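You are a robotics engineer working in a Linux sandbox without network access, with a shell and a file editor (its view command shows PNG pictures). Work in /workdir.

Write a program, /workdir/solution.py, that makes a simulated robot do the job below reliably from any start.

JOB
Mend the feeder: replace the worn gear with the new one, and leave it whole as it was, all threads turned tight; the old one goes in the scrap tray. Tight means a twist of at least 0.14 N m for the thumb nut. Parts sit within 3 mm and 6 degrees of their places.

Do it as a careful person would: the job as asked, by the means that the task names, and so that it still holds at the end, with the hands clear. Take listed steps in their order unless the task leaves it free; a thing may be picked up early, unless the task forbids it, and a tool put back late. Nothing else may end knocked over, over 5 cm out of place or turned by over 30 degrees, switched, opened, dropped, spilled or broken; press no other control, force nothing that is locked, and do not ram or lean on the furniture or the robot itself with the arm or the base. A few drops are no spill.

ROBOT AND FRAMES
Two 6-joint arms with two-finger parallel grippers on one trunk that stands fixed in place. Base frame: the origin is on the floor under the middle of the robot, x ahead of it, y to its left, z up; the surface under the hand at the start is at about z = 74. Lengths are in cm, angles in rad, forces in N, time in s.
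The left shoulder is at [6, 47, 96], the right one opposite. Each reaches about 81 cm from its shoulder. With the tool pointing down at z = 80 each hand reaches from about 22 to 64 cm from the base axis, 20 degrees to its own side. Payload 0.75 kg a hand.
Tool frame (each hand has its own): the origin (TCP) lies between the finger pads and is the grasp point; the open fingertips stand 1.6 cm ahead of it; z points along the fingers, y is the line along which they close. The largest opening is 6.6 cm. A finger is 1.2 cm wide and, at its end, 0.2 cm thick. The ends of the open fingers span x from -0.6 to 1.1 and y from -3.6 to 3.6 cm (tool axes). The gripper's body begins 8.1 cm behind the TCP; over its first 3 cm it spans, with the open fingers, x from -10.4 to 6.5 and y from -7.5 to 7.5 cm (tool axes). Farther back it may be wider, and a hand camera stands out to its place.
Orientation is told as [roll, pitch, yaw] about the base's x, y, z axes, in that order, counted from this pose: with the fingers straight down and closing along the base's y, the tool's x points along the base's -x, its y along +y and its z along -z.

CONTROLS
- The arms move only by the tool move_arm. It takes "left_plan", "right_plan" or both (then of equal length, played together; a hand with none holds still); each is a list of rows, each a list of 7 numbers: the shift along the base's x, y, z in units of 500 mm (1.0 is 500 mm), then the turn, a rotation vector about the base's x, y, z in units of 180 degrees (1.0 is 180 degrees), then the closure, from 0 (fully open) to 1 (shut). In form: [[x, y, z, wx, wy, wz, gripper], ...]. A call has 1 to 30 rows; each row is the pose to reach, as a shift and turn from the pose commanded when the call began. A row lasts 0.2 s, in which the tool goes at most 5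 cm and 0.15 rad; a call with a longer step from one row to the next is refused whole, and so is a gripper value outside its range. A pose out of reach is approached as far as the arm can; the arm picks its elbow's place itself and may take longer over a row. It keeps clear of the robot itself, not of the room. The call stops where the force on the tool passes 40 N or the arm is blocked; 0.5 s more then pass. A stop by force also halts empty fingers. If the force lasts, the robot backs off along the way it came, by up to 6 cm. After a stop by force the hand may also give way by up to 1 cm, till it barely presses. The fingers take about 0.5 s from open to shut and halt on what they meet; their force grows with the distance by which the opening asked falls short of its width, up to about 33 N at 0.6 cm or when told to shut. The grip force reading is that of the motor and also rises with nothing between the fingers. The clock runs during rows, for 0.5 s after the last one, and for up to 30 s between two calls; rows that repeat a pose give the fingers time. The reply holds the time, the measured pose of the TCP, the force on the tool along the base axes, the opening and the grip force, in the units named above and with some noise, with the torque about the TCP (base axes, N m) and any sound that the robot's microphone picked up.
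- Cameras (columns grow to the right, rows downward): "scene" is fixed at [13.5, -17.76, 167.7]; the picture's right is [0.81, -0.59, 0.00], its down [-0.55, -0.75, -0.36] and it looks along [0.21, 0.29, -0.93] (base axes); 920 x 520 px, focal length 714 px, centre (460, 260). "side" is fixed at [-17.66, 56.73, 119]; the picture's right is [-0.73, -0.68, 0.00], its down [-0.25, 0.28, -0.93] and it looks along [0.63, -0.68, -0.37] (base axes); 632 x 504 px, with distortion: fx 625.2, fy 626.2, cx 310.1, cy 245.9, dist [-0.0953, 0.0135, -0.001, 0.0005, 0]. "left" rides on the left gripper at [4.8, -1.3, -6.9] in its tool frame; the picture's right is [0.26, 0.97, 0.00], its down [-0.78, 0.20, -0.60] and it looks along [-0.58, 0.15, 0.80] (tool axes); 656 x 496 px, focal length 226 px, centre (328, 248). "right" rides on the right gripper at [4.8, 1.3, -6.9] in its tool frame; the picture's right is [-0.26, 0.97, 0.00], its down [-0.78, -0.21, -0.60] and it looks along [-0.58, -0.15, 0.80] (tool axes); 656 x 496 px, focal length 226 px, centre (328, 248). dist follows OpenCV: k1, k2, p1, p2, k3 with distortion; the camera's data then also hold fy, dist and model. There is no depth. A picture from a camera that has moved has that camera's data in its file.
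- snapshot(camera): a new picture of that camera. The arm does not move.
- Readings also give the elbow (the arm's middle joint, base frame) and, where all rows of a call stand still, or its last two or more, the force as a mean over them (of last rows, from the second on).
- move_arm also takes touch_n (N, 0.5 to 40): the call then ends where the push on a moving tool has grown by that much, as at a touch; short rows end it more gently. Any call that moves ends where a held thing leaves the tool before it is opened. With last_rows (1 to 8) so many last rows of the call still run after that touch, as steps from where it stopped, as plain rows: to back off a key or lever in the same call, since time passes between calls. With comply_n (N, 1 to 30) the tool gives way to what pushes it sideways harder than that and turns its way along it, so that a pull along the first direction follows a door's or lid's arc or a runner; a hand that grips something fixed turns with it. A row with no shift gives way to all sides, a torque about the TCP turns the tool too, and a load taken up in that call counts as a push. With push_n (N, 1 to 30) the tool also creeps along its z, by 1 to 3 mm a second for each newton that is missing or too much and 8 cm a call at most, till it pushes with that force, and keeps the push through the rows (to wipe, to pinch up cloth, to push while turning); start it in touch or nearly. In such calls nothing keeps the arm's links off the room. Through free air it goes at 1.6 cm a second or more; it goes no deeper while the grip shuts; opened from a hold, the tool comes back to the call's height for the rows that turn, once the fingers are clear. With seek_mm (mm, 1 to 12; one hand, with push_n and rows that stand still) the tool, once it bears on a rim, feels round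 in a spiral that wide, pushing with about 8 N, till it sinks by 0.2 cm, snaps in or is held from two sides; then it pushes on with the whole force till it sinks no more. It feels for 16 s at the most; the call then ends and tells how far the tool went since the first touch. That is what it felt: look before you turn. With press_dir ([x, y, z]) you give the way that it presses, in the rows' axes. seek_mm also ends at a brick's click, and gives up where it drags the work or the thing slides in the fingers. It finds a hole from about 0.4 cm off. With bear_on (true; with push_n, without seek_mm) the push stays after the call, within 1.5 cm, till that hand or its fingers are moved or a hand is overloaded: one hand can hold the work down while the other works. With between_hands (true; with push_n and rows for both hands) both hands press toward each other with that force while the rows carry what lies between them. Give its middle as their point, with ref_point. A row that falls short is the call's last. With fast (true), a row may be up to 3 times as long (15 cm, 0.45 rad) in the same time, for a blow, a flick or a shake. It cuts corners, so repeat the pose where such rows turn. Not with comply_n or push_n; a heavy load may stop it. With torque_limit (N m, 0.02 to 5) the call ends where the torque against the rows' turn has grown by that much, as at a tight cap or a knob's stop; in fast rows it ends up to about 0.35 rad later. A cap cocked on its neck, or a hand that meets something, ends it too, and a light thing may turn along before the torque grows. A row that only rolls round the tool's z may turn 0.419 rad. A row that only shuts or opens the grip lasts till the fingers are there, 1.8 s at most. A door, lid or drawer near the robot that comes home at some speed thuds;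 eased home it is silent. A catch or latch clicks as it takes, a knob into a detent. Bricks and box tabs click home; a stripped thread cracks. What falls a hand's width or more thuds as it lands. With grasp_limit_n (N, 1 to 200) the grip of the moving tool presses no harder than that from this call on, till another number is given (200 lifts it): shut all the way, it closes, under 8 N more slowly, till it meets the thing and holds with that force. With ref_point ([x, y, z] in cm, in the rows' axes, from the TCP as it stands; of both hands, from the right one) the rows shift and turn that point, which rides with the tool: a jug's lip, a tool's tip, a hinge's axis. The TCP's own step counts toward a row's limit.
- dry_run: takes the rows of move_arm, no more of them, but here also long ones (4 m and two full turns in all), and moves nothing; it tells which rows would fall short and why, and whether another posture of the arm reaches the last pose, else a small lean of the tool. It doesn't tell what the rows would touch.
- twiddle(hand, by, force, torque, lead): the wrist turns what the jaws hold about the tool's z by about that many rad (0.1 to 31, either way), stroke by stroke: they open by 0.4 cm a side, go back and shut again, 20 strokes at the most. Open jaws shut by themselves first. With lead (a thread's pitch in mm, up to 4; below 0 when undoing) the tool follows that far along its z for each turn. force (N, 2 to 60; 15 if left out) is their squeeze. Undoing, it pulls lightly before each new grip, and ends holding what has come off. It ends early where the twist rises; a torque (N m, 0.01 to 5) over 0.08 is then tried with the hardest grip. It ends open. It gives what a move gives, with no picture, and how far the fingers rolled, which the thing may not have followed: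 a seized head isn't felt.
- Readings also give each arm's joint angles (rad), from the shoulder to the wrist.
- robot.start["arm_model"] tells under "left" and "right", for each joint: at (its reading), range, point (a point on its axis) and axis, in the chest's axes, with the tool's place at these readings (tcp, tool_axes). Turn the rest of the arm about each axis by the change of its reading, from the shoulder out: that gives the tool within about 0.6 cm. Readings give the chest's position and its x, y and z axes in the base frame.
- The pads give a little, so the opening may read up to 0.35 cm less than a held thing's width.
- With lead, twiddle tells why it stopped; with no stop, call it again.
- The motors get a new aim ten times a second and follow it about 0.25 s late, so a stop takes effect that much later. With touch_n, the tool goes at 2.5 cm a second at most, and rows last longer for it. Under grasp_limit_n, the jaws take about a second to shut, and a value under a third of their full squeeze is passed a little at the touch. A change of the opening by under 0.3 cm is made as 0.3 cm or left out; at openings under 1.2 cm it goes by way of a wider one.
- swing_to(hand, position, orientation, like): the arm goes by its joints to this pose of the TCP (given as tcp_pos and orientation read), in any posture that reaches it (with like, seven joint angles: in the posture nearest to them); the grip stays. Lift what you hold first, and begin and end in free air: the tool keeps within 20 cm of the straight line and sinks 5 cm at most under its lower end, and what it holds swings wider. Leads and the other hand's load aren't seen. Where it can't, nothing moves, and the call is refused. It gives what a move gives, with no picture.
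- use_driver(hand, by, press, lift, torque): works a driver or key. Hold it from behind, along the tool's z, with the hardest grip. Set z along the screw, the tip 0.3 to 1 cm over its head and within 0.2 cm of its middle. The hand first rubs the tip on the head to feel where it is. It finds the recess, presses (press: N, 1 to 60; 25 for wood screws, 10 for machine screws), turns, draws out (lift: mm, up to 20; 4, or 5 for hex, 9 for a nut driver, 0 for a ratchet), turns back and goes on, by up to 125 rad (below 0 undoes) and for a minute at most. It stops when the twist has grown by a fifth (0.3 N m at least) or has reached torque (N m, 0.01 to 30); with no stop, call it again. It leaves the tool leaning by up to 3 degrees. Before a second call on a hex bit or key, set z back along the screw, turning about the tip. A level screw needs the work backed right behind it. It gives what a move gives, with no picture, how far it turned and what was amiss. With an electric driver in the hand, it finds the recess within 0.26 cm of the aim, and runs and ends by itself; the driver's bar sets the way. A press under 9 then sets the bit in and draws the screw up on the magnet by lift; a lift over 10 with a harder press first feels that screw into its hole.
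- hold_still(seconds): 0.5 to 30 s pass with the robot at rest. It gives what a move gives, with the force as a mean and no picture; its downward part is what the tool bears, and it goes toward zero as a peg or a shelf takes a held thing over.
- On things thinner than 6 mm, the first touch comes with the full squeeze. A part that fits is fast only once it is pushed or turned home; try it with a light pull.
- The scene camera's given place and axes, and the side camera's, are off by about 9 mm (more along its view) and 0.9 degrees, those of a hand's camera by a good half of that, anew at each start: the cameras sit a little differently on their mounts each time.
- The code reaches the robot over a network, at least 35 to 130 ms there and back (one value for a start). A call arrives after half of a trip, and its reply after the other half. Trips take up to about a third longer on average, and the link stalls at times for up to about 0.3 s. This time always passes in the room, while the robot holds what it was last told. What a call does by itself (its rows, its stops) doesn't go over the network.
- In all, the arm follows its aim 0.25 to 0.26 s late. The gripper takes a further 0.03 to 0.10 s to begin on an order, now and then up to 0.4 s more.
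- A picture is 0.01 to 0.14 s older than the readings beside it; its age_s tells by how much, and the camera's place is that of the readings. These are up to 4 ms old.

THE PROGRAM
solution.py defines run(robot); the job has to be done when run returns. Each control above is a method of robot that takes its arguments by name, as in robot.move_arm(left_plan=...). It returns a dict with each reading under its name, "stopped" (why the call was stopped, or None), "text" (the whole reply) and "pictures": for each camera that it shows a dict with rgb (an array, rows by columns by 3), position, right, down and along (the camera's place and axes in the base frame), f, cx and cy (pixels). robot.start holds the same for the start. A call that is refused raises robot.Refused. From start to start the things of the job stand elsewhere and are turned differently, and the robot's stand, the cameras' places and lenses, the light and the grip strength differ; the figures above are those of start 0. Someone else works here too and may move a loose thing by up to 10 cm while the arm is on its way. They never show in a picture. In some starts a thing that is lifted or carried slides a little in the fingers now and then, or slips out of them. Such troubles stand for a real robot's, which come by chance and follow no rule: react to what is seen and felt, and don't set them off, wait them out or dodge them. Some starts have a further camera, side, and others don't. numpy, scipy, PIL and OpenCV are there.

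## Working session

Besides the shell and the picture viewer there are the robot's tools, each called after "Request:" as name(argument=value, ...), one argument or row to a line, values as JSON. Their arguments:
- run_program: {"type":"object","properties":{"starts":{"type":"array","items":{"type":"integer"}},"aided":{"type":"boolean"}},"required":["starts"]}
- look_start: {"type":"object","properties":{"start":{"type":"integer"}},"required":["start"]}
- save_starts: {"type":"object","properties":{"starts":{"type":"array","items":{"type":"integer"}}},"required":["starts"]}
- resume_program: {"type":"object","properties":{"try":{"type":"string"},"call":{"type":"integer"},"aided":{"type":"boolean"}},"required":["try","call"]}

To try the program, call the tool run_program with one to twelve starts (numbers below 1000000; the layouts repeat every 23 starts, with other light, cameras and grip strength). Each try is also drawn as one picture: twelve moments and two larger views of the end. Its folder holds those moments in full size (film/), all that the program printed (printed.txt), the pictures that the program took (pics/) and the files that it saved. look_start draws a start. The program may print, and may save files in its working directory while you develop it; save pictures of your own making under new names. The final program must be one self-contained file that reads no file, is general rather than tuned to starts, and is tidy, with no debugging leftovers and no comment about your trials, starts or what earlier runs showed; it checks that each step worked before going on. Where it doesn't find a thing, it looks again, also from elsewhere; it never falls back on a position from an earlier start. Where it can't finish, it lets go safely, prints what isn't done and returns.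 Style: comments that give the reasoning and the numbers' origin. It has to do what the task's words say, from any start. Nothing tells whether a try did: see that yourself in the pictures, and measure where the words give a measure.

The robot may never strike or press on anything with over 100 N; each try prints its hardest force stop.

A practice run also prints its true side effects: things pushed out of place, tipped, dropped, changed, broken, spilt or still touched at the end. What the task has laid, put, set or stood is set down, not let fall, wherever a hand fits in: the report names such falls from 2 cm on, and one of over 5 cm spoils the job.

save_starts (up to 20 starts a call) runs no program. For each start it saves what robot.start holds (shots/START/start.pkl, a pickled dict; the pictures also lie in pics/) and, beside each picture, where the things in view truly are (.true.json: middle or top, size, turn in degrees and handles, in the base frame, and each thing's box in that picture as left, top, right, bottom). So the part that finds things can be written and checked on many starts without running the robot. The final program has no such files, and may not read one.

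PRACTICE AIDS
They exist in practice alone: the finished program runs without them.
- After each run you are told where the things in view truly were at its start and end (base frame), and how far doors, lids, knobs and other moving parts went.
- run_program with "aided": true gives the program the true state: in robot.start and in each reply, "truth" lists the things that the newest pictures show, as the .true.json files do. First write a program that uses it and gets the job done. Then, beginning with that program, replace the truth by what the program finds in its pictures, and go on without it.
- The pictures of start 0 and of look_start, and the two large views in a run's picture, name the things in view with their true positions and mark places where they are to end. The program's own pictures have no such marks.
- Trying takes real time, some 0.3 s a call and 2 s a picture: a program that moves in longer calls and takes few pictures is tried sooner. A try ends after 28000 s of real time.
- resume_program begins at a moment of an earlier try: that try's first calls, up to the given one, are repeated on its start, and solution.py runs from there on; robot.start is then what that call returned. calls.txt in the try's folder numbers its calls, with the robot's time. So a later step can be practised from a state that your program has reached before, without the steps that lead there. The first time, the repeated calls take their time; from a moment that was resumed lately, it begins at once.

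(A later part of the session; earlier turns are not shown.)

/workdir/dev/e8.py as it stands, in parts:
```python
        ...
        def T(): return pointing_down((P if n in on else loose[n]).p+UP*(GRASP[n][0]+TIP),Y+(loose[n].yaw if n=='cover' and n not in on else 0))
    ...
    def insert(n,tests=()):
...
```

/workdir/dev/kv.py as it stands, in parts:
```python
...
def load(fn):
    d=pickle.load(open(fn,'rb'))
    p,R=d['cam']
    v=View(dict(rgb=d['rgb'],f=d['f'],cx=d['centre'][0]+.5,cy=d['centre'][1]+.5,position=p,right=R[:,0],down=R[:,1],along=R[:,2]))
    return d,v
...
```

```bash
cd /workdir; sed -n 428,535p v/p.txt | cut -c1-170
```

```text
fixed left 6 0.69 0.72 166 [ 0.01  0.01 -0.01] [-0.07  0.22  0.08]
held nut 0.71 67 [-0.1   0.02  1.98] [ 0.1  -0.06  0.02]
fixed left 6 0.92 0.99 301 [ 0.14 -0.03 -0.05] [0.51 0.65 0.11]
held nut 0.74 68 [-0.12  0.03  1.99] [-0.12 -0.37 -0.03]
   s t 494.40 p [-0.32 -3.18 10.43] lean [ 0.21 -0.09] B 1.15 F [-10.9  10.4  -1.6] Tz 0.09 w 2.08 lead [ -4.  -3. -34.   2.   7.  -5.] 
   s t 495.20 p [-0.2  -3.29 10.11] lean [ 0.23 -0.1 ] B 3.45 F [-11.8  11.8   0.5] Tz 0.08 w 2.08 lead [ -5.  -2. -38.   2.   9.  -6.] 
   s t 496.00 p [-0.02 -3.35  9.89] lean [ 0.2  -0.04] B 1.51 F [-11.3  11.7  -1.3] Tz 0.07 w 2.08 lead [ -5.  -6. -29.   1.   5.  -6.] 
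fixed left 6 0.91 0.99 312 [ 0.03 -0.08 -0.02] [0.52 0.56 0.12]
held nut 0.75 70 [-0.12  0.03  1.98] [-0.16 -0.36  0.01]
   true nut (array([ 0. , -3.2, 10.8]), 98.0, 0)
   c t 500.40 p [ 0.11 -3.28  9.2 ] lean [-0.11  0.31] B 0.96 F [-1.5  1.7  0.6] Tz 0.01 w 2.08 lead [ -3.   3. -42.  -1.  20.  -6.] 
TEST nut (0.1, 0)
  at t 500.40 p [ 0.11 -3.28  9.2 ] lean [-0.11  0.31] B 0.96 F [-1.5  1.7  0.6] Tz 0.01 w 2.08 lead [ -3.   3. -42.  -1.  20.  -6.] 
   t t 501.20 p [ 0.12 -3.29  9.19] lean [-0.12  0.32] B 2.93 F [-2.3  2.4  2.4] Tz 0.06 w 2.08 lead [ -3.   4. -36.  -1.  13.  -6.] 
   t t 502.00 p [ 0.17 -3.33  9.  ] lean [-0.31  0.41] B 1.34 F [ 0.8 -1.6  1.6] Tz 0.04 w 2.08 lead [ -4.   4. -35.   0.  16.  -6.] 
   t t 502.90 p [ 0.23 -3.37  8.88] lean [-0.4   0.56] B 1.87 F [ 2.8 -2.   2.4] Tz 0.03 w 2.08 lead [ -3.   5. -32.  -1.  15.  -5.] 
   t t 503.70 p [ 0.21 -3.34  8.7 ] lean [-0.37  0.53] B 4.54 F [-1.4  0.8  4.3] Tz 0.03 w 2.08 lead [ -3.   7. -34.  -0.  14.  -5.] 
   t t 504.50 p [ 0.21 -3.34  8.69] lean [-0.38  0.54] B 7.51 F [-0.4 -0.3  7.5] Tz 0.00 w 2.08 lead [ -3.   9. -30.  -0.   8.  -5.] 
   t t 505.30 p [ 0.19 -3.34  8.67] lean [-0.37  0.53] B 10.01 F [ 2.9 -4.5 10.8] Tz 0.06 w 2.08 lead [ -3.  12. -27.  -1.   3.  -5.] 
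   true nut (array([ 0.2, -3.3,  9.6]), 98.0, 0)
fixed left 6 0.94 0.99 317 [ 0.02 -0.02  0.01] [0.5  0.37 0.16]
held nut 0.71 64 [-0.14  0.04  2.01] [-0.21 -0.1  -0.01]
   c t 519.40 p [-0.1  -3.02  9.12] lean [ 0.34 -0.46] B 2.06 F [-11.   10.9  -0.4] Tz 0.03 w 2.08 lead [ -4.  -3. -36.   3.   5.  -1.] 
   c t 520.20 p [-0.   -3.13  9.18] lean [ 0.27 -0.38] B 2.41 F [-12.8  12.9  -0.5] Tz 0.06 w 2.08 lead [ -4.  -3. -32.   3.   4.  -1.] 
TEST nut (0, 0.15)
  at t 520.20 p [-0.   -3.13  9.18] lean [ 0.27 -0.38] B 2.41 F [-12.8  12.9  -0.5] Tz 0.06 w 2.08 lead [ -4.  -3. -32.   3.   4.  -1.] 
   t t 521.00 p [ 0.1  -3.17  9.14] lean [ 0.08 -0.18] B 2.29 F [-4.1  4.7  1.3] Tz 0.02 w 2.08 lead [ -3.  -1. -29.   3.   4.  -0.] 
   t t 521.80 p [ 0.17 -3.26  9.01] lean [-0.08  0.05] B 2.11 F [-3.2  3.2  1.4] Tz 0.05 w 2.08 lead [ -3.  -1. -26.   2.   5.   0.] 
   t t 522.60 p [ 0.18 -3.28  8.74] lean [-0.01 -0.03] B 2.08 F [-4.8  3.4  1.2] Tz 0.03 w 2.08 lead [ -3.  -6. -17.   2.  -1.   0.] 
   t t 523.40 p [ 0.21 -3.32  8.68] lean [-0.2   0.13] B 4.84 F [ 2.4 -2.8  5.4] Tz 0.02 w 2.08 lead [ -3.  -2. -19.   2.   1.  -0.] 
   t t 524.20 p [ 0.2  -3.32  8.67] lean [-0.2   0.13] B 7.46 F [ 2.7 -3.3  8.1] Tz -0.02 w 2.08 lead [ -3.   1. -15.   2.  -5.  -0.] 
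   t t 525.10 p [ 0.18 -3.34  8.65] lean [-0.22  0.13] B 10.18 F [ 3.6 -5.  11.1] Tz 0.02 w 2.08 lead [ -4.   3. -13.   2. -10.   1.] 
   true nut (array([ 0.2, -3.3,  9.5]), 98.0, 0)
fixed left 6 0.92 0.99 306 [ 0.03 -0.03 -0.03] [0.5  0.41 0.12]
held nut 0.70 64 [-0.17  0.04  2.04] [-0.23 -0.82 -0.01]
   c t 537.60 p [-0.25 -3.37  9.25] lean [ 0.25 -0.13] B 0.99 F [-9.5  9.8 -1.2] Tz -0.04 w 2.05 lead [  2.  -3. -31.  -5.   4.   7.] 
   c t 538.40 p [-0.21 -3.36  9.24] lean [ 0.14 -0.22] B 1.75 F [-9.1  8.1 -0.2] Tz -0.06 w 2.05 lead [ -4.  -5. -28.  -2.   3.   4.] 
TEST nut (-0.2, 0)
  at t 538.40 p [-0.21 -3.36  9.24] lean [ 0.14 -0.22] B 1.75 F [-9.1  8.1 -0.2] Tz -0.06 w 2.05 lead [ -4.  -5. -28.  -2.   3.   4.] 
   t t 539.20 p [-0.14 -3.41  9.12] lean [-0.11  0.06] B 0.98 F [ 3.1 -4.2  1.8] Tz 0.00 w 2.05 lead [ -3.   0. -33.  -3.  10.   3.] 
   t t 540.00 p [-0.11 -3.39  8.97] lean [-0.03 -0.03] B 2.46 F [-4.1  3.7  1.6] Tz -0.07 w 2.05 lead [ -3.  -3. -23.  -3.   1.   3.] 
   t t 540.80 p [-0.07 -3.46  8.84] lean [-0.13  0.14] B 2.12 F [-1.6  1.3  1.8] Tz -0.06 w 2.05 lead [ -3.  -3. -20.  -3.   1.   4.] 
   t t 541.60 p [-0.05 -3.48  8.61] lean [-0.23  0.18] B 2.33 F [-1.2  0.   2.2] Tz -0.03 w 2.05 lead [ -3.  -2. -21.  -3.   3.   4.] 
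   t t 542.40 p [-0.   -3.32  8.26] lean [-0.24  0.07] B 3.39 F [ 6.1 -6.8  4.7] Tz -0.05 w 2.05 lead [ -1.   1. -30.  -1.   8.   6.] 
   true nut (array([ 0. , -3.3,  9.2]), 99.0, 0)
fixed left 6 0.92 0.99 296 [ 0.06 -0.06 -0.01] [0.47 0.29 0.13]
held nut 0.73 67 [-0.19  0.05  2.06] [-0.01 -0.84  0.03]
   c t 555.00 p [-0.1  -3.5   9.09] lean [ 0.13 -0.29] B 1.89 F [-9.   9.8 -0.2] Tz -0.11 w 2.05 lead [  3.  11. -58.  -2.  22.   3.] 
   c t 555.80 p [-0.07 -3.52  8.98] lean [ 0.26 -0.45] B 0.86 F [-11.9  12.4  -1.8] Tz -0.04 w 2.05 lead [  3.   5. -51.  -2.  17.   4.] 
   c t 556.60 p [-0.05 -3.51  8.98] lean [ 0.27 -0.47] B 1.55 F [-11.2  12.1  -1. ] Tz -0.07 w 2.05 lead [  3.   8. -56.  -2.  19.   4.] 
   c t 557.40 p [-0.02 -3.54  8.96] lean [ 0.27 -0.47] B 1.60 F [-12.3  12.5  -1.1] Tz -0.02 w 2.05 lead [  3.   8. -56.  -2.  20.   4.] 
TEST nut (0, -0.25)
  at t 557.40 p [-0.02 -3.54  8.96] lean [ 0.27 -0.47] B 1.60 F [-12.3  12.5  -1.1] Tz -0.02 w 2.05 lead [  3.   8. -56.  -2.  20.   4.] 
   t t 558.20 p [-0.   -3.54  8.79] lean [ 0.26 -0.46] B 2.41 F [-8.4  8.5  0.6] Tz -0.01 w 2.05 lead [  3.   7. -52.  -2.  16.   4.] 
   t t 559.00 p [ 0.01 -3.57  8.63] lean [ 0.24 -0.55] B 3.64 F [-9.6  9.8  1.6] Tz -0.05 w 2.05 lead [  2.   3. -41.  -0.   9.   4.] 
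   t t 559.80 p [ 0.03 -3.55  8.61] lean [ 0.14 -0.61] B 5.36 F [-10.2  10.4   3.2] Tz 0.00 w 2.05 lead [  2.   4. -36.   2.   3.   4.] 
   t t 560.60 p [ 0.03 -3.54  8.61] lean [ 0.13 -0.61] B 7.29 F [-7.9  8.2  5.6] Tz -0.02 w 2.05 lead [  2.   6. -31.   2.  -4.   4.] 
   t t 561.40 p [ 0.02 -3.53  8.6 ] lean [ 0.13 -0.61] B 9.36 F [-4.6  4.6  8.4] Tz -0.03 w 2.05 lead [  2.   8. -27.   2. -10.   4.] 
   true nut (array([ 0. , -3.5,  9.5]), 100.0, 2)
fixed left 6 0.90 0.98 299 [ 0.04 -0.07 -0.02] [0.46 0.29 0.11]
held nut 0.65 61 [-0.21  0.04  2.08] [-0.19 -1.09 -0.03]
   s t 568.30 p [ 0.16 -3.31 10.66] lean [-0.56  1.03] B 1.66 F [-11.1  11.6  -1.3] Tz 0.05 w 2.05 lead [  5.  -0. -44.  -1.  13.  -7.] 
   s t 569.10 p [ 0.04 -3.3  10.51] lean [-0.24  0.56] B 2.20 F [-12.   12.2  -0.9] Tz 0.03 w 2.05 lead [  5.   3. -45.  -2.  12.  -5.] 
   s t 569.90 p [ 0.02 -3.4  10.43] lean [-0.47  0.65] B 1.22 F [-4.9  4.7  0. ] Tz 0.02 w 2.05 lead [  4.  15. -62.  -2.  25.  -4.] 
   s t 570.70 p [-0.02 -3.31 10.04] lean [-0.1   0.17] B 1.69 F [-11.6  12.1  -1.2] Tz 0.07 w 2.05 lead [  4.  12. -58.  -2.  21.  -3.] 
   s t 571.50 p [-0.1  -3.29  9.64] lean [ 0.14 -0.09] B 2.35 F [-11.   10.8  -0.2] Tz 0.09 w 2.05 lead [  3.   5. -48.  -1.  12.  -3.] 
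   s t 572.30 p [ 0.   -3.37  9.51] lean [-0.08  0.15] B 2.31 F [-7.5  5.6  0.8] Tz 0.09 w 2.05 lead [  3.   9. -51.  -2.  16.  -3.] 
   s t 573.10 p [ 0.06 -3.42  9.37] lean [-0.17  0.3 ] B 3.10 F [-4.4  4.4  2.1] Tz 0.11 w 2.05 lead [  3.   4. -38.  -2.  11.  -3.] 
   c t 574.00 p [ 0.08 -3.44  9.32] lean [-0.27  0.41] B 0.52 F [ 2.5 -2.6  1.1] Tz 0.05 w 2.05 lead [  2.  -0. -31.  -2.  11.  -2.] 
   c t 574.90 p [-0.   -3.38  9.09] lean [-0.15  0.28] B 0.66 F [ 4.6 -4.8  1.7] Tz 0.04 w 2.05 lead [  2.  -7. -26.  -2.   9.  -3.] 
   c t 575.60 p [-0.13 -3.27  8.73] lean [0.08 0.01] B -0.71 F [ 7.4 -7.7  0.9] Tz 0.08 w 2.05 lead [  1.  -7. -37.  -2.  15.  -3.] 
   c t 576.50 p [-0.14 -3.26  8.73] lean [ 0.21 -0.03] B -0.35 F [-2.4  1.8 -0.8] Tz 0.12 w 2.05 lead [ -3.  -3. -45.  -3.  17.   1.] 
   c t 577.40 p [-0.03 -3.25  8.71] lean [-0.11 -0.03] B -0.45 F [ 2.1 -2.1  0. ] Tz -0.10 w 2.05 lead [ -3.   3. -58.   0.  26.   3.] 
   c t 578.20 p [-0.02 -3.25  8.71] lean [-0.11 -0.03] B 0.20 F [-0.9  1.   0. ] Tz -0.05 w 2.05 lead [ -3.   6. -63.   0.  29.   4.] 
   s t 579.00 p [ 0.01 -3.28  8.72] lean [-0.27  0.04] B 0.91 F [ 1.  -0.8  1.1] Tz -0.08 w 2.05 lead [ -3.  11. -65.   1.  28.   4.] 
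   s t 579.90 p [ 0.05 -3.31  8.71] lean [-0.28  0.16] B 1.48 F [-4.4  3.9  0.6] Tz -0.08 w 2.05 lead [ -2.  11. -56.   0.  21.   5.] 
   s t 580.70 p [ 0.19 -3.44  8.7 ] lean [-0.69  0.5 ] B 1.09 F [ 1.4 -0.6  1.3] Tz -0.08 w 2.05 lead [ -2.  11. -47.   1.  22.   4.] 
   s t 581.50 p [ 0.06 -3.33  8.56] lean [-0.39  0.18] B 4.89 F [ 3.4 -4.4  5.7] Tz -0.09 w 2.05 lead [ -3.  13. -49.   2.  21.   7.] 
   s t 582.30 p [-0.05 -3.28  8.25] lean [-0.17  0.17] B 6.19 F [ 5.6 -5.4  7.3] Tz -0.11 w 2.05 lead [ -2.  14. -53.  -0.  21.   7.] 
   s t 583.10 p [-0.04 -3.3   8.25] lean [-0.16  0.17] B 7.43 F [-3.7  3.5  6.7] Tz -0.10 w 2.05 lead [ -2.  16. -48.  -0.  14.   7.] 
   true nut (array([ 0. , -3.3,  9.2]), 100.0, 0)
STOPPED stopped in row 8 (left hand): the held thing left the tool; the commanded pose is now the measured one
backroll t 585.90 p [-1.27 -4.49  7.88] lean [ 0.77 -5.99] B 0.23 F [-1.3  1.1  0. ] Tz 0.09 w 0.00 lead [0. 0. 0. 0. 0. 0.] ['stopped in row 8 (left hand): the held thin
   true nut (array([ 0. , -3.3,  9.2]), 66.0, 0)
rolled t 597.90 p [-1.74 -4.68  7.35] lean [ 4.29 -5.68] B -2.22 F [ 5.6 -8.1 -1. ] Tz 0.05 w 0.00 lead [-13. -54.  87.  26. -63. -11.] 
-5.04
   true nut (array([ 0. , -3.3,  9.2]), 85.0, 0)
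  test t 598.80 p [-1.83 -4.54  7.35] lean [ 4.65 -6.09] B -2.41 F [-1.5  0.7 -2.6] Tz 0.05 w 0.00 lead [-13. -61.  84.  26. -62.  -9.] 
  test t 599.60 p [-1.78 -4.59  7.71] lean [ 4.67 -6.11] B -2.67 F [-0.3 -1.  -2.6] Tz 0.06 w 0.00 lead [-13. -71.  99.  26. -68.  -9.] 
   c t 608.60 p [-2.99 -2.98  3.66] lean [ 4.68 -5.83] B 0.25 F [-3.4 -4.5  0.3] Tz 0.32 w 3.41 lead [ -48.  -49.   32.   13.  -97. 4932.] 
   c t 611.20 p [-2.91 -3.32  3.65] lean [ 4.52 -4.43] B 6.43 F [-18.6   5.6   5.5] Tz 0.80 w 3.60 lead [ -67.  -42.   16.    3. -133. 4914.] 
   c t 613.60 p [-2.9  -3.64  3.58] lean [ 4.36 -3.44] B 12.67 F [-22.2   6.   11.6] Tz 1.19 w 3.78 lead [ -88.  -38.    3.  -10. -165. 4910.] 
STOPPED stopped in row 9 (left hand): the arm was blocked (hand on something outside); the commanded pose is now the measured one
   c t 615.80 p [-3.08 -3.54  3.79] lean [ 4.76 -3.41] B 2.32 F [-11.4  11.1   1.4] Tz 0.03 w 3.25 lead [0. 0. 0. 0. 0. 0.] 
   c t 618.40 p [-3.01 -3.86  3.74] lean [ 4.51 -3.18] B 9.59 F [-17.8  11.9   8.4] Tz 0.37 w 3.41 lead [-27.  -5.   5. -10. -45. -14.] 
   c t 621.00 p [-2.97 -4.39  3.55] lean [ 3.83 -2.37] B 14.78 F [-25.4  13.5  13.3] Tz 0.76 w 3.56 lead [-55.  -9.   6. -22. -70. -23.] 
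   c t 623.60 p [-2.94 -4.51  3.56] lean [ 3.49 -1.87] B 20.34 F [-20.3   4.5  19.4] Tz 1.00 w 3.69 lead [-81.  -5.  -2. -35. -93. -33.] 
STOPPED stopped in row 3 (left hand): the force on the tool passed its limit at 47 N (the readings are from after the stop); the commanded pose is now the measured one
   c t 624.80 p [-3.02 -4.54  3.79] lean [ 3.7  -1.91] B 2.19 F [-10.4  10.9   1.3] Tz 0.02 w 3.69 lead [0. 0. 0. 0. 0. 0.] 
shut t 630.60 p [-3.56 -3.94  3.8 ] lean [ 5.22 -3.08] B 10.53 F [-9.15  7.65  9.84] Tz 1.12 w 0.78 lead [  2.   5. -12.  -5. -27. -30.] 
STOPPED stopped in row 3 (left hand): the torque grew by the amount asked; the commanded pose is now the measured one
rolled t 631.70 p [-4.12 -4.26  4.  ] lean [ 5.38 -3.11] B 2.03 F [-11.3  10.2   1.1] Tz 0.05 w 0.00 lead [0. 0. 0. 0. 0. 0.] 
-5.15
   true nut (array([ 0. , -3.3,  9.2]), 113.0, 0)
STOPPED stopped in row 4 (left hand): the arm was blocked (hand on something outside); the commanded pose is now the measured one
   c t 660.20 p [ 0.1  -3.24  8.75] lean [-0.37  0.23] B -3.94 F [ 1.6  0.3 -3.8] Tz -0.09 w 3.19 lead [  3. -24.  -2.   2.  11.   6.] 
   c t 661.00 p [ 0.   -3.3   8.97] lean [-0.2   0.15] B -1.97 F [-4.   4.8 -2.9] Tz -0.10 w 3.19 lead [  3. -26.   9.   0.  -2.   6.] 
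  tw -0.009 t 663.00 p [-0.16 -3.3   9.04] lean [0.06 0.01] B 0.65 F [ 0.1 -0.4  0.7] Tz 0.13 w 2.05 lead [  1. -25.  10.  -1.  -8.  -6.] 
```

```bash
cd /workdir; sed -n '535,545p;590,690p' v/p.txt | cut -c1-150; cat dev/t9.py
```

```text
  tw -0.009 t 663.00 p [-0.16 -3.3   9.04] lean [0.06 0.01] B 0.65 F [ 0.1 -0.4  0.7] Tz 0.13 w 2.05 lead [  1. -25.  10.  -1.  -8.  -6.] 
  tw -0.034 t 663.80 p [-0.16 -3.29  9.04] lean [0.12 0.01] B -0.26 F [ 2.7 -1.6  0.2] Tz 0.12 w 2.05 lead [  2. -26.  10.  -2.  -9.  -2.] 
  tw -0.051 t 664.60 p [-0.16 -3.29  9.04] lean [ 0.07 -0.04] B -0.37 F [ 3.1 -2.2  0.2] Tz 0.13 w 2.05 lead [  1. -26.  10.  -1.  -9.  -4.] 
  tw -0.068 t 665.40 p [-0.17 -3.29  9.04] lean [ 0.07 -0.04] B -0.33 F [ 2.6 -2.4  0.2] Tz 0.08 w 2.05 lead [  1. -25.   9.  -0.  -9.  -7.] 
  tw -0.093 t 666.20 p [-0.17 -3.29  9.04] lean [ 0.05 -0.02] B -0.36 F [ 2.3 -2.   0.1] Tz 0.12 w 2.05 lead [  1. -25.   8.  -1.  -8.  -2.] 
  tw -0.110 t 667.00 p [-0.17 -3.29  9.04] lean [ 0.01 -0.06] B -0.66 F [ 2.5 -0.9 -0.3] Tz 0.07 w 2.05 lead [  1. -25.   8.   0.  -8.  -5.] 
  tw -0.131 t 667.80 p [-0.18 -3.27  9.03] lean [ 0.01 -0.02] B -0.77 F [10.3 -9.1  1.3] Tz 0.12 w 2.05 lead [  1. -23.   5.   0.  -6.  -4.] 
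  tw -0.148 t 668.60 p [-0.18 -3.28  9.04] lean [0.04 0.02] B -0.98 F [ 4.8 -4.4  0. ] Tz 0.12 w 2.05 lead [  1. -23.   5.  -1.  -6.  -8.] 
  tw -0.172 t 669.40 p [-0.18 -3.28  9.04] lean [ 0.08 -0.04] B -0.03 F [ 3.4 -1.6  0.5] Tz 0.09 w 2.05 lead [  1. -24.   8.  -1.  -8.  -4.] 
  tw -0.188 t 670.20 p [-0.18 -3.27  9.04] lean [ 0.03 -0.08] B 0.38 F [0.5 0.3 0.4] Tz 0.12 w 2.05 lead [  1. -24.   8.   0.  -8.  -7.] 
  tw -0.205 t 671.00 p [-0.18 -3.28  9.04] lean [ 0.06 -0.04] B -0.14 F [-0.5 -0.9 -0.1] Tz 0.16 w 2.05 lead [  1. -24.   7.  -0.  -8. -11.] 
  tw -1.113 t 707.60 p [-0.24 -3.19  9.06] lean [1.28 0.45] B 2.51 F [-9.7  9.2  0.5] Tz 0.13 w 2.05 lead [  9. -32.  23. -21. -26.  -3.] 
  tw -1.131 t 708.40 p [-0.23 -3.19  9.06] lean [1.3  0.47] B 2.25 F [-11.4  11.6  -0.2] Tz 0.15 w 2.05 lead [ 10. -32.  23. -22. -26.  -4.] 
  tw -1.154 t 709.30 p [-0.23 -3.18  9.06] lean [1.35 0.45] B 1.78 F [-10.3  11.1  -0.5] Tz 0.13 w 2.05 lead [ 10. -33.  25. -22. -28.  -1.] 
  tw -1.169 t 710.10 p [-0.23 -3.18  9.06] lean [1.33 0.44] B 2.01 F [-13.1  12.3  -0.7] Tz 0.10 w 2.05 lead [ 10. -33.  25. -22. -28.  -6.] 
  tw -1.197 t 710.90 p [-0.23 -3.18  9.06] lean [1.36 0.39] B 1.61 F [-10.9  10.8  -0.7] Tz 0.09 w 2.05 lead [ 10. -34.  27. -21. -30.   2.] 
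   true nut (array([ 0. , -3.3,  9.1]), -33.0, 0)
fixed left 8 0.75 0.97 392 [-0.12  0.09  0.11] [-0.22 -0.06 -0.05]
part wheel 0.97 0.81 43 [-10.13  -2.84  -0.09]
   s t 721.40 p [-10.15  -2.82   3.58] lean [ 1.43 -0.58] B -0.14 F [ 3.3 -4.   0.2] Tz 0.04 w 4.46 lead [  8. -29.  62. -24. -75.  14.] 
   s t 722.20 p [-10.16  -2.64   2.89] lean [ 1.05 -0.55] B 1.63 F [ 1.  -0.9  1.7] Tz 0.06 w 4.46 lead [ 10. -17.  61. -26. -78.  19.] 
   s t 723.00 p [-10.18  -2.73   2.21] lean [ 0.41 -0.76] B 2.64 F [ 0.7 -1.3  2.7] Tz -0.04 w 4.46 lead [  7. -19.  65. -18. -82.  20.] 
   s t 723.90 p [-10.28  -2.67   1.43] lean [ 0.42 -0.63] B 1.26 F [ 1.3 -1.1  1.3] Tz -0.13 w 4.46 lead [  7. -17.  62. -19. -80.  22.] 
fixed left 6 0.79 0.86 171 [-0.04 -0.01  0.02] [ 0.07  0.34 -0.01]
part wheel 0.83 0.82 56 [-10.14  -2.8   -0.08]
   s t 725.00 p [-10.18  -2.65   1.  ] lean [ 0.45 -0.43] B 2.58 F [ 1.  -0.4  2.6] Tz -0.12 w 4.46 lead [  0. -15.  64. -21. -84.  20.] 
   s t 725.80 p [-10.11  -2.59   0.53] lean [ 0.35 -0.41] B 2.09 F [ 1.2 -0.6  2.1] Tz -0.06 w 4.46 lead [  5. -17.  63. -21. -84.  16.] 
   s t 726.60 p [-10.09  -2.57   0.06] lean [ 0.24 -0.39] B 2.70 F [ 0.8 -1.4  2.7] Tz -0.08 w 4.46 lead [  6. -16.  62. -20. -84.  11.] 
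shut t 728.30 p [-10.1   -2.58   0.03] lean [ 0.27 -0.31] B 4.76 F [-0.4   0.97  4.76] Tz -0.03 w 3.07 lead [  7. -16.  61. -21. -82.  20.] 
   s t 729.20 p [-10.15  -2.74  -0.09] lean [ 0.06 -0.22] B -2.68 F [ 4.3 -6.4 -2.7] Tz -0.06 w 3.07 lead [  6. -42.  62. -19. -77.  18.] 
   s t 730.00 p [-10.24  -2.6    0.01] lean [ 0.34 -0.53] B -4.99 F [ 5.  -6.6 -5. ] Tz -0.05 w 3.07 lead [  6. -47.  59. -20. -75.  18.] 
   s t 730.80 p [-10.33  -2.6    0.46] lean [ 0.46 -0.63] B -4.35 F [ 3.9 -4.7 -4.3] Tz 0.01 w 3.07 lead [  5. -47.  57. -20. -83.  15.] 
   s t 731.60 p [-10.12  -2.72   0.9 ] lean [-0.03 -0.22] B -4.41 F [ 4.2 -5.7 -4.3] Tz -0.06 w 3.07 lead [ -2. -46.  55. -17. -77.  13.] 
   s t 732.40 p [-10.1   -2.75   1.25] lean [-0.05 -0.21] B -4.80 F [ 3.  -3.3 -4.7] Tz -0.03 w 3.07 lead [ -2. -47.  54. -17. -75.  13.] 
   s t 733.20 p [-10.13  -2.66   1.32] lean [ 0.17 -0.4 ] B -3.84 F [ 0.8 -1.6 -3.8] Tz -0.03 w 3.07 lead [ -1. -49.  54. -18. -77.  14.] 
   s t 734.00 p [-10.04  -2.55   1.43] lean [ 0.34 -0.41] B -4.99 F [-0.5  0.2 -5. ] Tz -0.02 w 3.07 lead [  7. -47.  50. -21. -78.  15.] 
fixed left 6 0.69 0.85 197 [ 0.02 -0.01 -0.07] [-0.1   0.26 -0.24]
held wheel 0.79 48 [-0.23  0.01  1.77] [-0.11  0.03 -0.02]
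fixed left 6 0.84 0.94 233 [0.18 0.18 0.02] [-0.3  -0.29  0.25]
held wheel 0.77 47 [-0.22  0.01  1.76] [ 0.03  0.15 -0.13]
   s t 738.40 p [-0.6   0.13  9.67] lean [ 3.47 -1.97] B -0.50 F [ 3.8 -4.6  0.5] Tz 0.11 w 3.07 lead [   2.  -61.  119.  -18. -106.   -1.] 
fixed left 6 0.90 0.97 224 [-0.03  0.07 -0.06] [-0.5   0.02  0.23]
held wheel 0.70 42 [-0.21 -0.    1.76] [-0.06 -0.42 -0.12]
   true wheel (array([-0.5,  0.1, 10.6]), -90.0, 4)
   c t 739.70 p [-0.33  0.15  9.28] lean [ 1.93 -1.25] B 0.88 F [ 9.3 -9.1  3. ] Tz 0.01 w 3.07 lead [  -4.  -66.  112.  -15. -104.   -2.] 
   c t 740.50 p [-0.07  0.04  9.06] lean [ 1.05 -0.77] B -2.32 F [ 8.8 -9.2 -0.3] Tz 0.09 w 3.07 lead [  -4.  -72.  116.  -14. -104.    0.] 
   c t 741.30 p [-0.05  0.06  8.74] lean [ 0.66 -0.4 ] B -3.29 F [ 11.9 -11.8  -0.7] Tz 0.09 w 3.07 lead [ -4. -73. 107. -15. -96.   2.] 
   c t 742.10 p [-0.05  0.03  8.61] lean [ 0.38 -0.21] B -3.16 F [ 11.5 -11.3  -0.7] Tz -0.03 w 3.07 lead [ -5. -72. 101. -16. -92.   3.] 
   c t 743.00 p [-0.05  0.02  8.61] lean [ 0.38 -0.21] B -3.93 F [ 3.  -3.8 -3.2] Tz -0.05 w 3.07 lead [ -6. -68.  94. -16. -89.   3.] 
   c t 743.80 p [-0.05  0.03  8.71] lean [ 0.4  -0.23] B -3.43 F [-3.2  1.  -3.9] Tz -0.09 w 3.07 lead [ -7. -64.  89. -16. -88.   2.] 
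   c t 744.60 p [-0.03  0.01  8.91] lean [ 0.49 -0.28] B -1.79 F [-6.1  3.7 -2.9] Tz 0.02 w 3.07 lead [ -7. -61.  90. -16. -94.   1.] 
   c t 745.40 p [-0.02  0.    8.96] lean [ 0.49 -0.28] B -0.87 F [-6.4  5.4 -2.2] Tz -0.09 w 3.07 lead [ -8. -58.  86. -16. -93.   0.] 
TEST wheel (0.1, 0)
  at t 745.40 p [-0.02  0.    8.96] lean [ 0.49 -0.28] B -0.87 F [-6.4  5.4 -2.2] Tz -0.09 w 3.07 lead [ -8. -58.  86. -16. -93.   0.] 
   t t 746.20 p [-0.01  0.    8.95] lean [ 0.49 -0.28] B 0.35 F [-4.5  2.1 -0.4] Tz -0.03 w 3.07 lead [ -8. -56.  90. -16. -99.   0.] 
   true wheel (array([0. , 0. , 9.9]), -90.0, 1)
fixed left 6 0.94 0.96 218 [0.01 0.02 0.02] [-0.51 -0.21  0.06]
held wheel 0.77 43 [-0.19  0.01  1.73] [ 0.01  0.16 -0.08]
   c t 754.00 p [-0.11  0.27  9.3 ] lean [ 0.93 -1.05] B 10.89 F [ 4.2 -3.6 11.8] Tz 0.06 w 3.07 lead [  -2.  -46.  123.  -11. -120.    2.] 
   c t 754.80 p [-0.07  0.08  8.78] lean [ 0.35 -0.05] B 2.57 F [ 4.  -4.5  3.5] Tz 0.07 w 3.07 lead [ -2. -47. 107. -16. -96.  -1.] 
   c t 755.60 p [-0.07  0.07  8.75] lean [ 0.34 -0.05] B 1.02 F [ 2.9 -3.3  1.7] Tz 0.07 w 3.07 lead [ -4. -47. 106. -16. -96.  -0.] 
   c t 756.40 p [-0.07  0.07  8.73] lean [ 0.34 -0.01] B 1.38 F [ 3.3 -4.3  2.2] Tz 0.08 w 3.07 lead [ -5. -47. 105. -17. -94.   1.] 
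   c t 757.20 p [-0.11  0.08  8.71] lean [ 0.36 -0.02] B 2.10 F [ 2.4 -3.1  2.7] Tz 0.07 w 3.07 lead [ -6. -46. 103. -17. -93.  -0.] 
   c t 758.00 p [-0.11  0.08  8.7 ] lean [ 0.36 -0.02] B 0.41 F [ 4.2 -4.9  1.4] Tz 0.06 w 3.07 lead [ -8. -45. 101. -17. -92.  -1.] 
   c t 758.80 p [-0.1   0.07  8.69] lean [ 0.36 -0.03] B 2.00 F [-4.   1.4  1.4] Tz 0.10 w 3.07 lead [ -9. -45. 100. -17. -92.  -0.] 
   c t 759.60 p [-0.1   0.07  8.69] lean [ 0.36 -0.03] B 1.22 F [-3.1  0.6  0.8] Tz 0.10 w 3.07 lead [-11. -44.  99. -17. -91.  -2.] 
TEST wheel (0, 0.15)
  at t 759.60 p [-0.1   0.07  8.69] lean [ 0.36 -0.03] B 1.22 F [-3.1  0.6  0.8] Tz 0.10 w 3.07 lead [-11. -44.  99. -17. -91.  -2.] 
   t t 760.40 p [-0.08  0.05  8.63] lean [ 0.34 -0.07] B 2.18 F [-1.8 -1.2  2.1] Tz 0.09 w 3.07 lead [-11. -44. 105. -16. -97.  -0.] 
   true wheel (array([0. , 0. , 9.5]), -90.0, 2)
fixed left 6 0.94 0.99 227 [-0.    0.02 -0.01] [-0.39 -0.11  0.07]
held wheel 0.73 41 [-0.19  0.01  1.7 ] [-0.1  -0.39 -0.05]
   c t 768.80 p [-0.24  0.26  9.31] lean [ 0.93 -0.78] B 10.32 F [ 4.8 -3.6 11.3] Tz -0.08 w 3.07 lead [   7.  -42.  113.  -11. -116.   12.] 
   c t 769.60 p [-0.09  0.08  8.79] lean [ 0.13 -0.22] B 2.49 F [ 2.9 -1.7  3. ] Tz -0.06 w 3.07 lead [  7. -46. 103. -10. -95.  13.] 
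   c t 770.40 p [-0.1   0.09  8.71] lean [ 0.07 -0.26] B 1.94 F [ 5.6 -4.1  3. ] Tz -0.07 w 3.07 lead [  8. -46. 102.  -8. -93.  12.] 
   c t 771.20 p [-0.1   0.09  8.67] lean [ 0.06 -0.25] B 1.56 F [ 5.3 -4.3  2.6] Tz -0.06 w 3.07 lead [ 10. -47. 101.  -8. -92.  12.] 
   c t 772.00 p [-0.1   0.08  8.67] lean [ 0.07 -0.21] B 2.48 F [-1.3  3.3  2. ] Tz -0.09 w 3.07 lead [ 11. -48. 102.  -9. -92.  12.] 
   c t 772.80 p [-0.11  0.06  8.66] lean [ 0.07 -0.19] B 1.81 F [ 5.  -3.2  2.7] Tz -0.09 w 3.07 lead [ 12. -48. 103.  -9. -92.  11.] 
   c t 773.60 p [-0.11  0.05  8.65] lean [ 0.07 -0.19] B 1.63 F [ 5.4 -2.5  2.5] Tz -0.09 w 3.07 lead [ 13. -49. 105.  -9. -92.  12.] 
   c t 774.40 p [-0.11  0.05  8.64] lean [ 0.08 -0.18] B 0.93 F [ 4.9 -2.1  1.7] Tz -0.13 w 3.07 lead [ 15. -51. 107. -10. -93.  10.] 
TEST wheel (-0.2, 0)
  at t 774.40 p [-0.11  0.05  8.64] lean [ 0.08 -0.18] B 0.93 F [ 4.9 -2.1  1.7] Tz -0.13 w 3.07 lead [ 15. -51. 107. -10. -93.  10.] 
   t t 775.30 p [-0.11  0.05  8.62] lean [ 0.07 -0.17] B 2.58 F [ 5.  -2.5  3.4] Tz -0.09 w 3.07 lead [ 15. -48. 109. -10. -98.  10.] 
   true wheel (array([0. , 0. , 9.5]), -89.0, 2)
fixed left 6 0.93 0.98 224 [-0.02  0.03  0.01] [-0.36 -0.17 -0.02]
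held wheel 0.69 40 [-0.24  0.02  1.71] [-0.1  -0.46 -0.08]
   c t 783.80 p [-0.07  0.05  9.09] lean [ 0.82 -0.57] B 5.89 F [-5.1  6.5  4.6] Tz -0.08 w 3.07 lead [   8.  -41.  105.  -13. -101.    8.] 
   c t 784.50 p [-0.07 -0.03  8.62] lean [ 0.73 -0.56] B 2.95 F [0.3 0.8 2.9] Tz -0.07 w 3.07 lead [   9.  -48.  104.  -13. -100.    7.] 
   c t 785.40 p [-0.05 -0.    8.45] lean [ 0.62 -0.63] B 3.51 F [ 3.4 -2.2  4.1] Tz -0.01 w 3.07 lead [  10.  -52.  106.  -11. -105.    9.] 
   c t 786.10 p [-0.05 -0.    8.44] lean [ 0.6  -0.73] B 4.57 F [ 2.9 -0.1  4.9] Tz -0.04 w 3.07 lead [  11.  -55.  111.   -9. -116.   10.] 
   c t 787.00 p [-0.03 -0.02  8.44] lean [ 0.51 -0.61] B 7.57 F [-0.9  2.8  7.2] Tz -0.14 w 3.07 lead [  13.  -57.  113.   -9. -122.    8.] 
   c t 787.80 p [-0.03 -0.01  8.41] lean [ 0.23 -0.43] B 9.10 F [ 5.2 -1.3  9.8] Tz -0.06 w 3.07 lead [  14.  -52.  104.   -7. -119.    8.] 
   c t 788.60 p [-0.02 -0.03  8.42] lean [ 0.23 -0.43] B 7.07 F [-10.1  11.8   4.8] Tz -0.09 w 3.07 lead [  15.  -48.   96.   -7. -115.   10.] 
   c t 789.40 p [-0.02 -0.03  8.42] lean [ 0.24 -0.43] B 7.57 F [-11.4  14.4   4.9] Tz -0.05 w 3.07 lead [  17.  -43.   87.   -7. -110.    9.] 
TEST wheel (0, -0.25)
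  at t 789.40 p [-0.02 -0.03  8.42] lean [ 0.24 -0.43] B 7.57 F [-11.4  14.4   4.9] Tz -0.05 w 3.07 lead [  17.  -43.   87.   -7. -110.    9.] 
   t t 790.20 p [-0.03 -0.02  8.42] lean [ 0.23 -0.52] B 9.91 F [-10.8  13.5   7.4] Tz -0.06 w 3.07 lead [  16.  -41.   91.   -5. -118.    9.] 
   true wheel (array([0. , 0. , 9.3]), -89.0, 2)
fixed left 6 0.93 0.98 221 [-0.   -0.01  0.02] [-0.29 -0.18  0.01]
held wheel 0.63 38 [-0.24  0.01  1.69] [-0.11 -0.65 -0.04]
   s t 797.70 p [-0.11  0.09  9.11] lean [ 0.92 -0.32] B 4.53 F [ 1.8 -0.5  4.8] Tz -0.02 w 3.10 lead [  3. -36. 107. -12. -99.   2.] 
   c t 798.50 p [-0.09  0.06  8.5 ] lean [ 0.9  -0.19] B 0.97 F [ 5.2 -4.6  2. ] Tz -0.07 w 3.07 lead [  4. -47. 107. -17. -94.   5.] 
   c t 799.30 p [-0.08  0.05  8.48] lean [ 0.61 -0.47] B 2.78 F [ 0.5 -1.7  3. ] Tz -0.05 w 3.07 lead [   3.  -51.  114.  -14. -103.    7.] 
   c t 800.10 p [-0.08  0.04  8.41] lean [ 0.35 -0.28] B 4.93 F [ 8.3 -7.8  6.6] Tz -0.03 w 3.07 lead [   3.  -50.  110.  -14. -101.   10.] 
   c t 800.90 p [-0.07  0.02  8.42] lean [ 0.34 -0.28] B 5.78 F [-0.1  0.7  5.7] Tz -0.02 w 3.07 lead [   2.  -48.  107.  -14. -100.   10.] 
   c t 801.80 p [-0.07  0.02  8.43] lean [ 0.34 -0.28] B 5.46 F [-1.2  1.3  5.2] Tz -0.01 w 3.07 lead [  2. -46. 103. -14. -98.   9.] 
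   c t 802.60 p [-0.09  0.03  8.46] lean [ 0.39 -0.34] B 4.38 F [-8.   6.1  2.9] Tz 0.02 w 3.07 lead [  1. -45. 101. -14. -99.   9.] 
   c t 803.40 p [-0.07  0.02  8.46] lean [ 0.31 -0.28] B 4.38 F [ 0.  -0.2  4.4] Tz -0.14 w 3.07 lead [   1.  -46.  103.  -13. -103.    8.] 
   c t 804.20 p [-0.05  0.    8.46] lean [ 0.3  -0.28] B 4.32 F [-6.9  7.7  2.8] Tz -0.08 w 3.07 lead [   1.  -45.  102.  -13. -102.    8.] 
   s t 805.10 p [-0.03  0.01  8.32] lean [ 0.39 -0.42] B 20.35 F [-8.3  6.8 18.8] Tz 0.02 w 3.07 lead [   0.  -15.  108.  -13. -110.    5.] ['heard: s
   true wheel (array([0. , 0. , 9.2]), -89.0, 2)
  press t 806.00 p [-0.03  0.02  8.32] lean [ 0.37 -0.42] B 21.32 F [-3.1  1.9 20.8] Tz 0.05 w 3.07 lead [   0.  -12.  109.  -12. -114.    7.] 
import sys,pickle,numpy as np
np.set_printoptions(precision=1,suppress=True,linewidth=220,formatter={'float':lambda x:f'{x:6.1f}'})
R=pickle.load(open(sys.argv[1],'rb')); R=[r for r in R if r['side']==R[-1]['side']]
t0,t1=float(sys.argv[2]),float(sys.argv[3])
for a,b in zip(R,R[1:]):
    if t0<b['t']<t1: print(f"{b['t']:6.1f}",'dc',(b['command']-a['command'])*1e3,'dq',(b['q']-a['q'])*1e3,'lead',(b['command']-b['q'])*1e3,'F',b['F'],'dp',(b['p']-a['p'])*10)
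```

```bash
cd /workdir; cat dev/plot.py; cat > dev/t12.py <<'E'
import sys,pickle,numpy as np
sys.path.insert(0,'dev')
np.set_printoptions(precision=1,suppress=True,linewidth=220,formatter={'float':lambda x:f'{x:6.1f}'})
R=pickle.load(open(sys.argv[1],'rb')); R=[r for r in R if r['side']==R[-1]['side']]
t=np.array([r['t'] for r in R]); lead=np.array([r['command']-r['q'] for r in R]); q=np.array([r['q'] for r in R])
tau=np.array([r['J'][:3].T@r['F']/100+r['J'][3:].T@r['T'] for r in R])
m=t<580
for j in range(6):
    A=np.c_[tau[m,j],np.ones(m.sum())]; c=np.linalg.lstsq(A,lead[m,j],rcond=None)[0]
    print(j,'1/slope %.1f'%(1/c[0]),'off %.1f'%(c[1]*1e3),'res %.1f'%(np.std(A@c-lead[m,j])*1e3),'sd %.1f'%(np.std(lead[m,j])*1e3), 'tau sd %.2f'%tau[m,j].std(), np.percentile(tau[m,j],[2,10,50,90,98])*100)
kp=np.array([80,80,80,10,10,10.])
est=-tau/kp
for i in range(len(t)):
    if float(sys.argv[2])<t[i]<float(sys.argv[3]): print('%.1f'%t[i],'q2 %.2f'%q[i,2],'lead',lead[i]*1e3,'est',est[i]*1e3,'diff',(lead[i]-est[i])*1e3,R[i]['stopped'] and 'STOP')
E
python3 dev/t12.py runs/011_start6/rec.pkl 566 612
```

```text
import numpy as np, cv2
def plot(series,w=600,h=260,title=''):
    im=np.full((h,w,3),255,np.uint8); cols=[(200,0,0),(0,140,0),(0,0,220),(180,0,180),(0,150,150),(0,0,0)]
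    allv=np.concatenate([np.asarray(s,float) for s in series]); lo,hi=allv.min(),allv.max()+1e-9
    Y=lambda v:int(h-10-(v-lo)/(hi-lo)*(h-30))
    if lo<0<hi: cv2.line(im,(0,Y(0)),(w,Y(0)),(200,200,200),1)
    for s,c in zip(series,cols):
        P=[(int(10+i*(w-20)/(len(s)-1)),Y(v)) for i,v in enumerate(s)]
        for a,b in zip(P,P[1:]): cv2.line(im,a,b,c,1,cv2.LINE_AA)
        for a in P: cv2.circle(im,a,2,c,-1)
    cv2.putText(im,f'{title} [{lo:.4g},{hi:.4g}]',(5,14),0,0.45,(0,0,0),1)
    return im
0 1/slope -187.6 off 0.0 res 3.2 sd 3.6 tau sd 0.32 [ -67.1  -42.3   -6.2   38.4   62.3]
1 1/slope -286.2 off -15.0 res 12.3 sd 14.2 tau sd 2.03 [-377.8 -183.0    1.7  231.0  501.2]
2 1/slope -422.8 off -15.5 res 13.6 sd 14.3 tau sd 1.97 [-352.7 -188.4   13.5  300.5  402.9]
3 1/slope -280.4 off 0.6 res 2.0 sd 2.1 tau sd 0.14 [ -29.5  -17.5   -0.9   17.1   26.2]
4 1/slope -4320.7 off 2.9 res 8.7 sd 8.7 tau sd 1.41 [-286.7 -136.7   -4.6  229.7  314.5]
5 1/slope -25.4 off 0.5 res 3.6 sd 4.5 tau sd 0.07 [ -12.1   -9.0   -0.0    8.8   11.5]
566.4 q2 0.56 lead [  -4.5  -30.7  -37.2   -0.9    6.7   -7.6] est [  -5.6  -31.1  -16.1  -22.4    3.1   -6.9] diff [   1.0    0.4  -21.1   21.5    3.7   -0.7] None
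567.2 q2 0.56 lead [  -4.9  -26.3  -46.0   -0.4   15.0   -7.8] est [   2.6  -14.7   -1.4    2.6   68.8   -7.0] diff [  -7.5  -11.7  -44.6   -3.1  -53.7   -0.8] None
568.3 q2 0.54 lead [   5.0   -0.4  -43.8   -0.7   13.4   -6.6] est [   4.9  -26.5  -42.9   -0.4 -309.3   -4.3] diff [   0.2   26.2   -0.9   -0.4  322.7   -2.3] None
569.1 q2 0.52 lead [   5.2    2.6  -44.8   -1.7   11.6   -4.8] est [   3.1  -24.8  -43.3   -2.1 -327.9   -2.6] diff [   2.1   27.5   -1.5    0.3  339.4   -2.2] None
569.9 q2 0.53 lead [   4.1   15.3  -62.0   -2.0   25.0   -4.5] est [  -0.2   -9.0  -17.7   -8.9 -144.1   -1.0] diff [   4.2   24.4  -44.3    6.9  169.1   -3.5] None
570.7 q2 0.51 lead [   4.0   11.6  -57.9   -1.6   21.3   -3.0] est [   4.9  -27.5  -43.7   -1.6 -319.9   -6.2] diff [  -0.9   39.1  -14.2   -0.0  341.2    3.2] None
571.5 q2 0.51 lead [   3.0    4.5  -47.6   -1.4   11.7   -3.1] est [   1.5  -21.9  -39.7   -4.8 -314.5   -8.3] diff [   1.6   26.5   -7.9    3.4  326.2    5.2] None
572.3 q2 0.51 lead [   2.7    9.3  -51.1   -1.6   16.1   -3.1] est [  -7.6   -7.9  -21.9  -31.6 -200.2   -7.8] diff [  10.3   17.2  -29.2   29.9  216.3    4.6] None
573.1 q2 0.52 lead [   2.6    4.5  -38.3   -2.4   11.1   -2.9] est [   1.9    5.8   -9.3   -1.4 -137.1  -10.3] diff [   0.7   -1.3  -29.0   -1.0  148.3    7.4] None
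574.0 q2 0.53 lead [   2.2   -0.1  -30.6   -2.4   10.7   -2.2] est [  -0.2   11.3   11.7   -7.2   59.7   -4.0] diff [   2.4  -11.5  -42.3    4.8  -49.0    1.8] None
574.9 q2 0.54 lead [   1.5   -6.7  -25.6   -2.4    9.0   -3.0] est [  -1.1   19.6   21.6   -6.1  117.9   -3.2] diff [   2.6  -26.3  -47.1    3.7 -108.9    0.2] None
575.6 q2 0.56 lead [   0.5   -7.1  -36.9   -1.9   14.7   -2.6] est [  -1.4   19.7   29.5   -5.9  198.6   -7.3] diff [   1.9  -26.8  -66.5    4.0 -183.9    4.8] None
576.5 q2 0.55 lead [  -2.7   -3.3  -44.7   -2.7   16.6    0.8] est [  -1.2   -9.5  -10.2  -12.8  -55.2  -11.5] diff [  -1.5    6.2  -34.5   10.1   71.8   12.3] None
577.4 q2 0.55 lead [  -3.2    3.0  -57.5    0.2   25.7    3.5] est [  -1.5    4.1    7.7   -6.7   59.2   10.8] diff [  -1.6   -1.1  -65.2    7.0  -33.6   -7.3] None
578.2 q2 0.55 lead [  -2.9    6.0  -63.4    0.3   28.6    3.6] est [   0.0   -3.1   -4.7   -4.1  -36.3    6.0] diff [  -2.9    9.1  -58.7    4.4   65.0   -2.4] None
579.0 q2 0.56 lead [  -3.1   11.2  -65.2    1.4   28.1    3.8] est [  -0.1    8.1    5.7   -3.2   11.7    9.2] diff [  -3.0    3.1  -70.9    4.6   16.4   -5.4] None
579.9 q2 0.55 lead [  -2.3   10.6  -55.7    0.1   21.0    4.9] est [  -2.9   -5.6  -14.9  -13.4 -131.7    9.3] diff [   0.7   16.2  -40.8   13.5  152.7   -4.4] None
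580.7 q2 0.56 lead [  -2.1   10.5  -47.3    0.8   21.7    3.8] est [   2.9    9.4    6.4    5.4   11.5    9.2] diff [  -5.0    1.1  -53.8   -4.6   10.2   -5.4] None
581.5 q2 0.56 lead [  -2.6   13.3  -49.2    2.4   20.6    6.6] est [  -6.7   46.0   32.2   -6.0   80.5    9.1] diff [   4.1  -32.7  -81.4    8.4  -59.9   -2.5] None
582.3 q2 0.58 lead [  -2.1   14.0  -52.8   -0.2   20.6    6.7] est [  -1.1   61.5   44.7   -2.9  127.7   12.6] diff [  -1.0  -47.5  -97.5    2.7 -107.1   -5.8] None
583.1 q2 0.57 lead [  -2.4   15.9  -48.1   -0.2   14.0    6.7] est [  -1.8   39.1    8.6   -9.9 -124.1   11.6] diff [  -0.6  -23.2  -56.7    9.7  138.1   -4.9] None
585.9 q2 0.58 lead [   0.0    0.0    0.0    0.0    0.0    0.0] est [  -0.1   -1.7   -3.8    0.8  -27.6   -9.6] diff [   0.1    1.7    3.8   -0.8   27.6    9.6] STOP
592.7 q2 0.25 lead [  -4.1 -173.8  322.4  -11.6 -212.5   -3.5] est [ -11.7    2.6    7.6  -30.4   92.0  -11.5] diff [   7.6 -176.4  314.8   18.8 -304.4    8.0] None
597.9 q2 0.49 lead [ -13.4  -53.7   86.8   25.7  -63.0  -11.0] est [ -10.2    6.9   20.5  -20.0  186.5   -5.7] diff [  -3.2  -60.5   66.3   45.6 -249.6   -5.3] None
598.8 q2 0.48 lead [ -13.0  -60.7   83.6   25.8  -62.4   -9.5] est [  -3.7  -19.2  -11.1   -7.1  -10.7   -6.5] diff [  -9.4  -41.5   94.7   32.9  -51.7   -2.9] None
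599.6 q2 0.45 lead [ -12.9  -70.6   98.5   25.8  -67.8   -9.2] est [  -5.7  -16.6   -6.5  -15.3   25.9   -6.9] diff [  -7.3  -54.0  105.0   41.1  -93.7   -2.2] None
600.6 q2 0.27 lead [  -6.6 -100.3  165.8   27.6  -99.0    6.7] est [   0.7  -13.9    2.2   -4.6  131.0    8.3] diff [  -7.3  -86.5  163.6   32.2 -230.0   -1.6] None
601.8 q2 0.27 lead [ -11.5  -85.2  168.9   23.6 -105.1    3.9] est [  -6.2   -5.8   -1.4  -22.9   22.3    0.9] diff [  -5.3  -79.4  170.3   46.5 -127.4    3.0] None
603.0 q2 0.25 lead [ -11.6 -107.4  181.7   27.7 -123.5 2634.4] est [   0.9   -7.3    3.1   -1.9   99.4   10.2] diff [ -12.4 -100.1  178.6   29.6 -222.8 2624.2] None
604.1 q2 0.28 lead [  -9.4  -84.9  154.2   25.5 -113.8 4963.9] est [  -2.3   -6.2   -2.5    0.6    9.7    4.4] diff [  -7.1  -78.6  156.8   24.8 -123.6 4959.5] None
606.2 q2 0.68 lead [ -31.2  -35.6   42.0   17.7  -43.6 4950.4] est [ -21.0   22.2   58.3  -45.6  433.5   -3.7] diff [ -10.2  -57.8  -16.3   63.2 -477.1 4954.1] None
608.6 q2 0.72 lead [ -47.7  -48.8   31.6   13.4  -97.1 4931.8] est [ -34.0   -0.7   -0.7 -106.2  -20.6  -33.3] diff [ -13.7  -48.1   32.4  119.6  -76.5 4965.2] None
611.2 q2 0.73 lead [ -67.2  -42.3   15.5    2.9 -133.0 4914.5] est [ -55.8   -4.1  -44.4 -186.2 -407.0  -83.0] diff [ -11.4  -38.2   59.9  189.1  274.0 4997.5] None
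```

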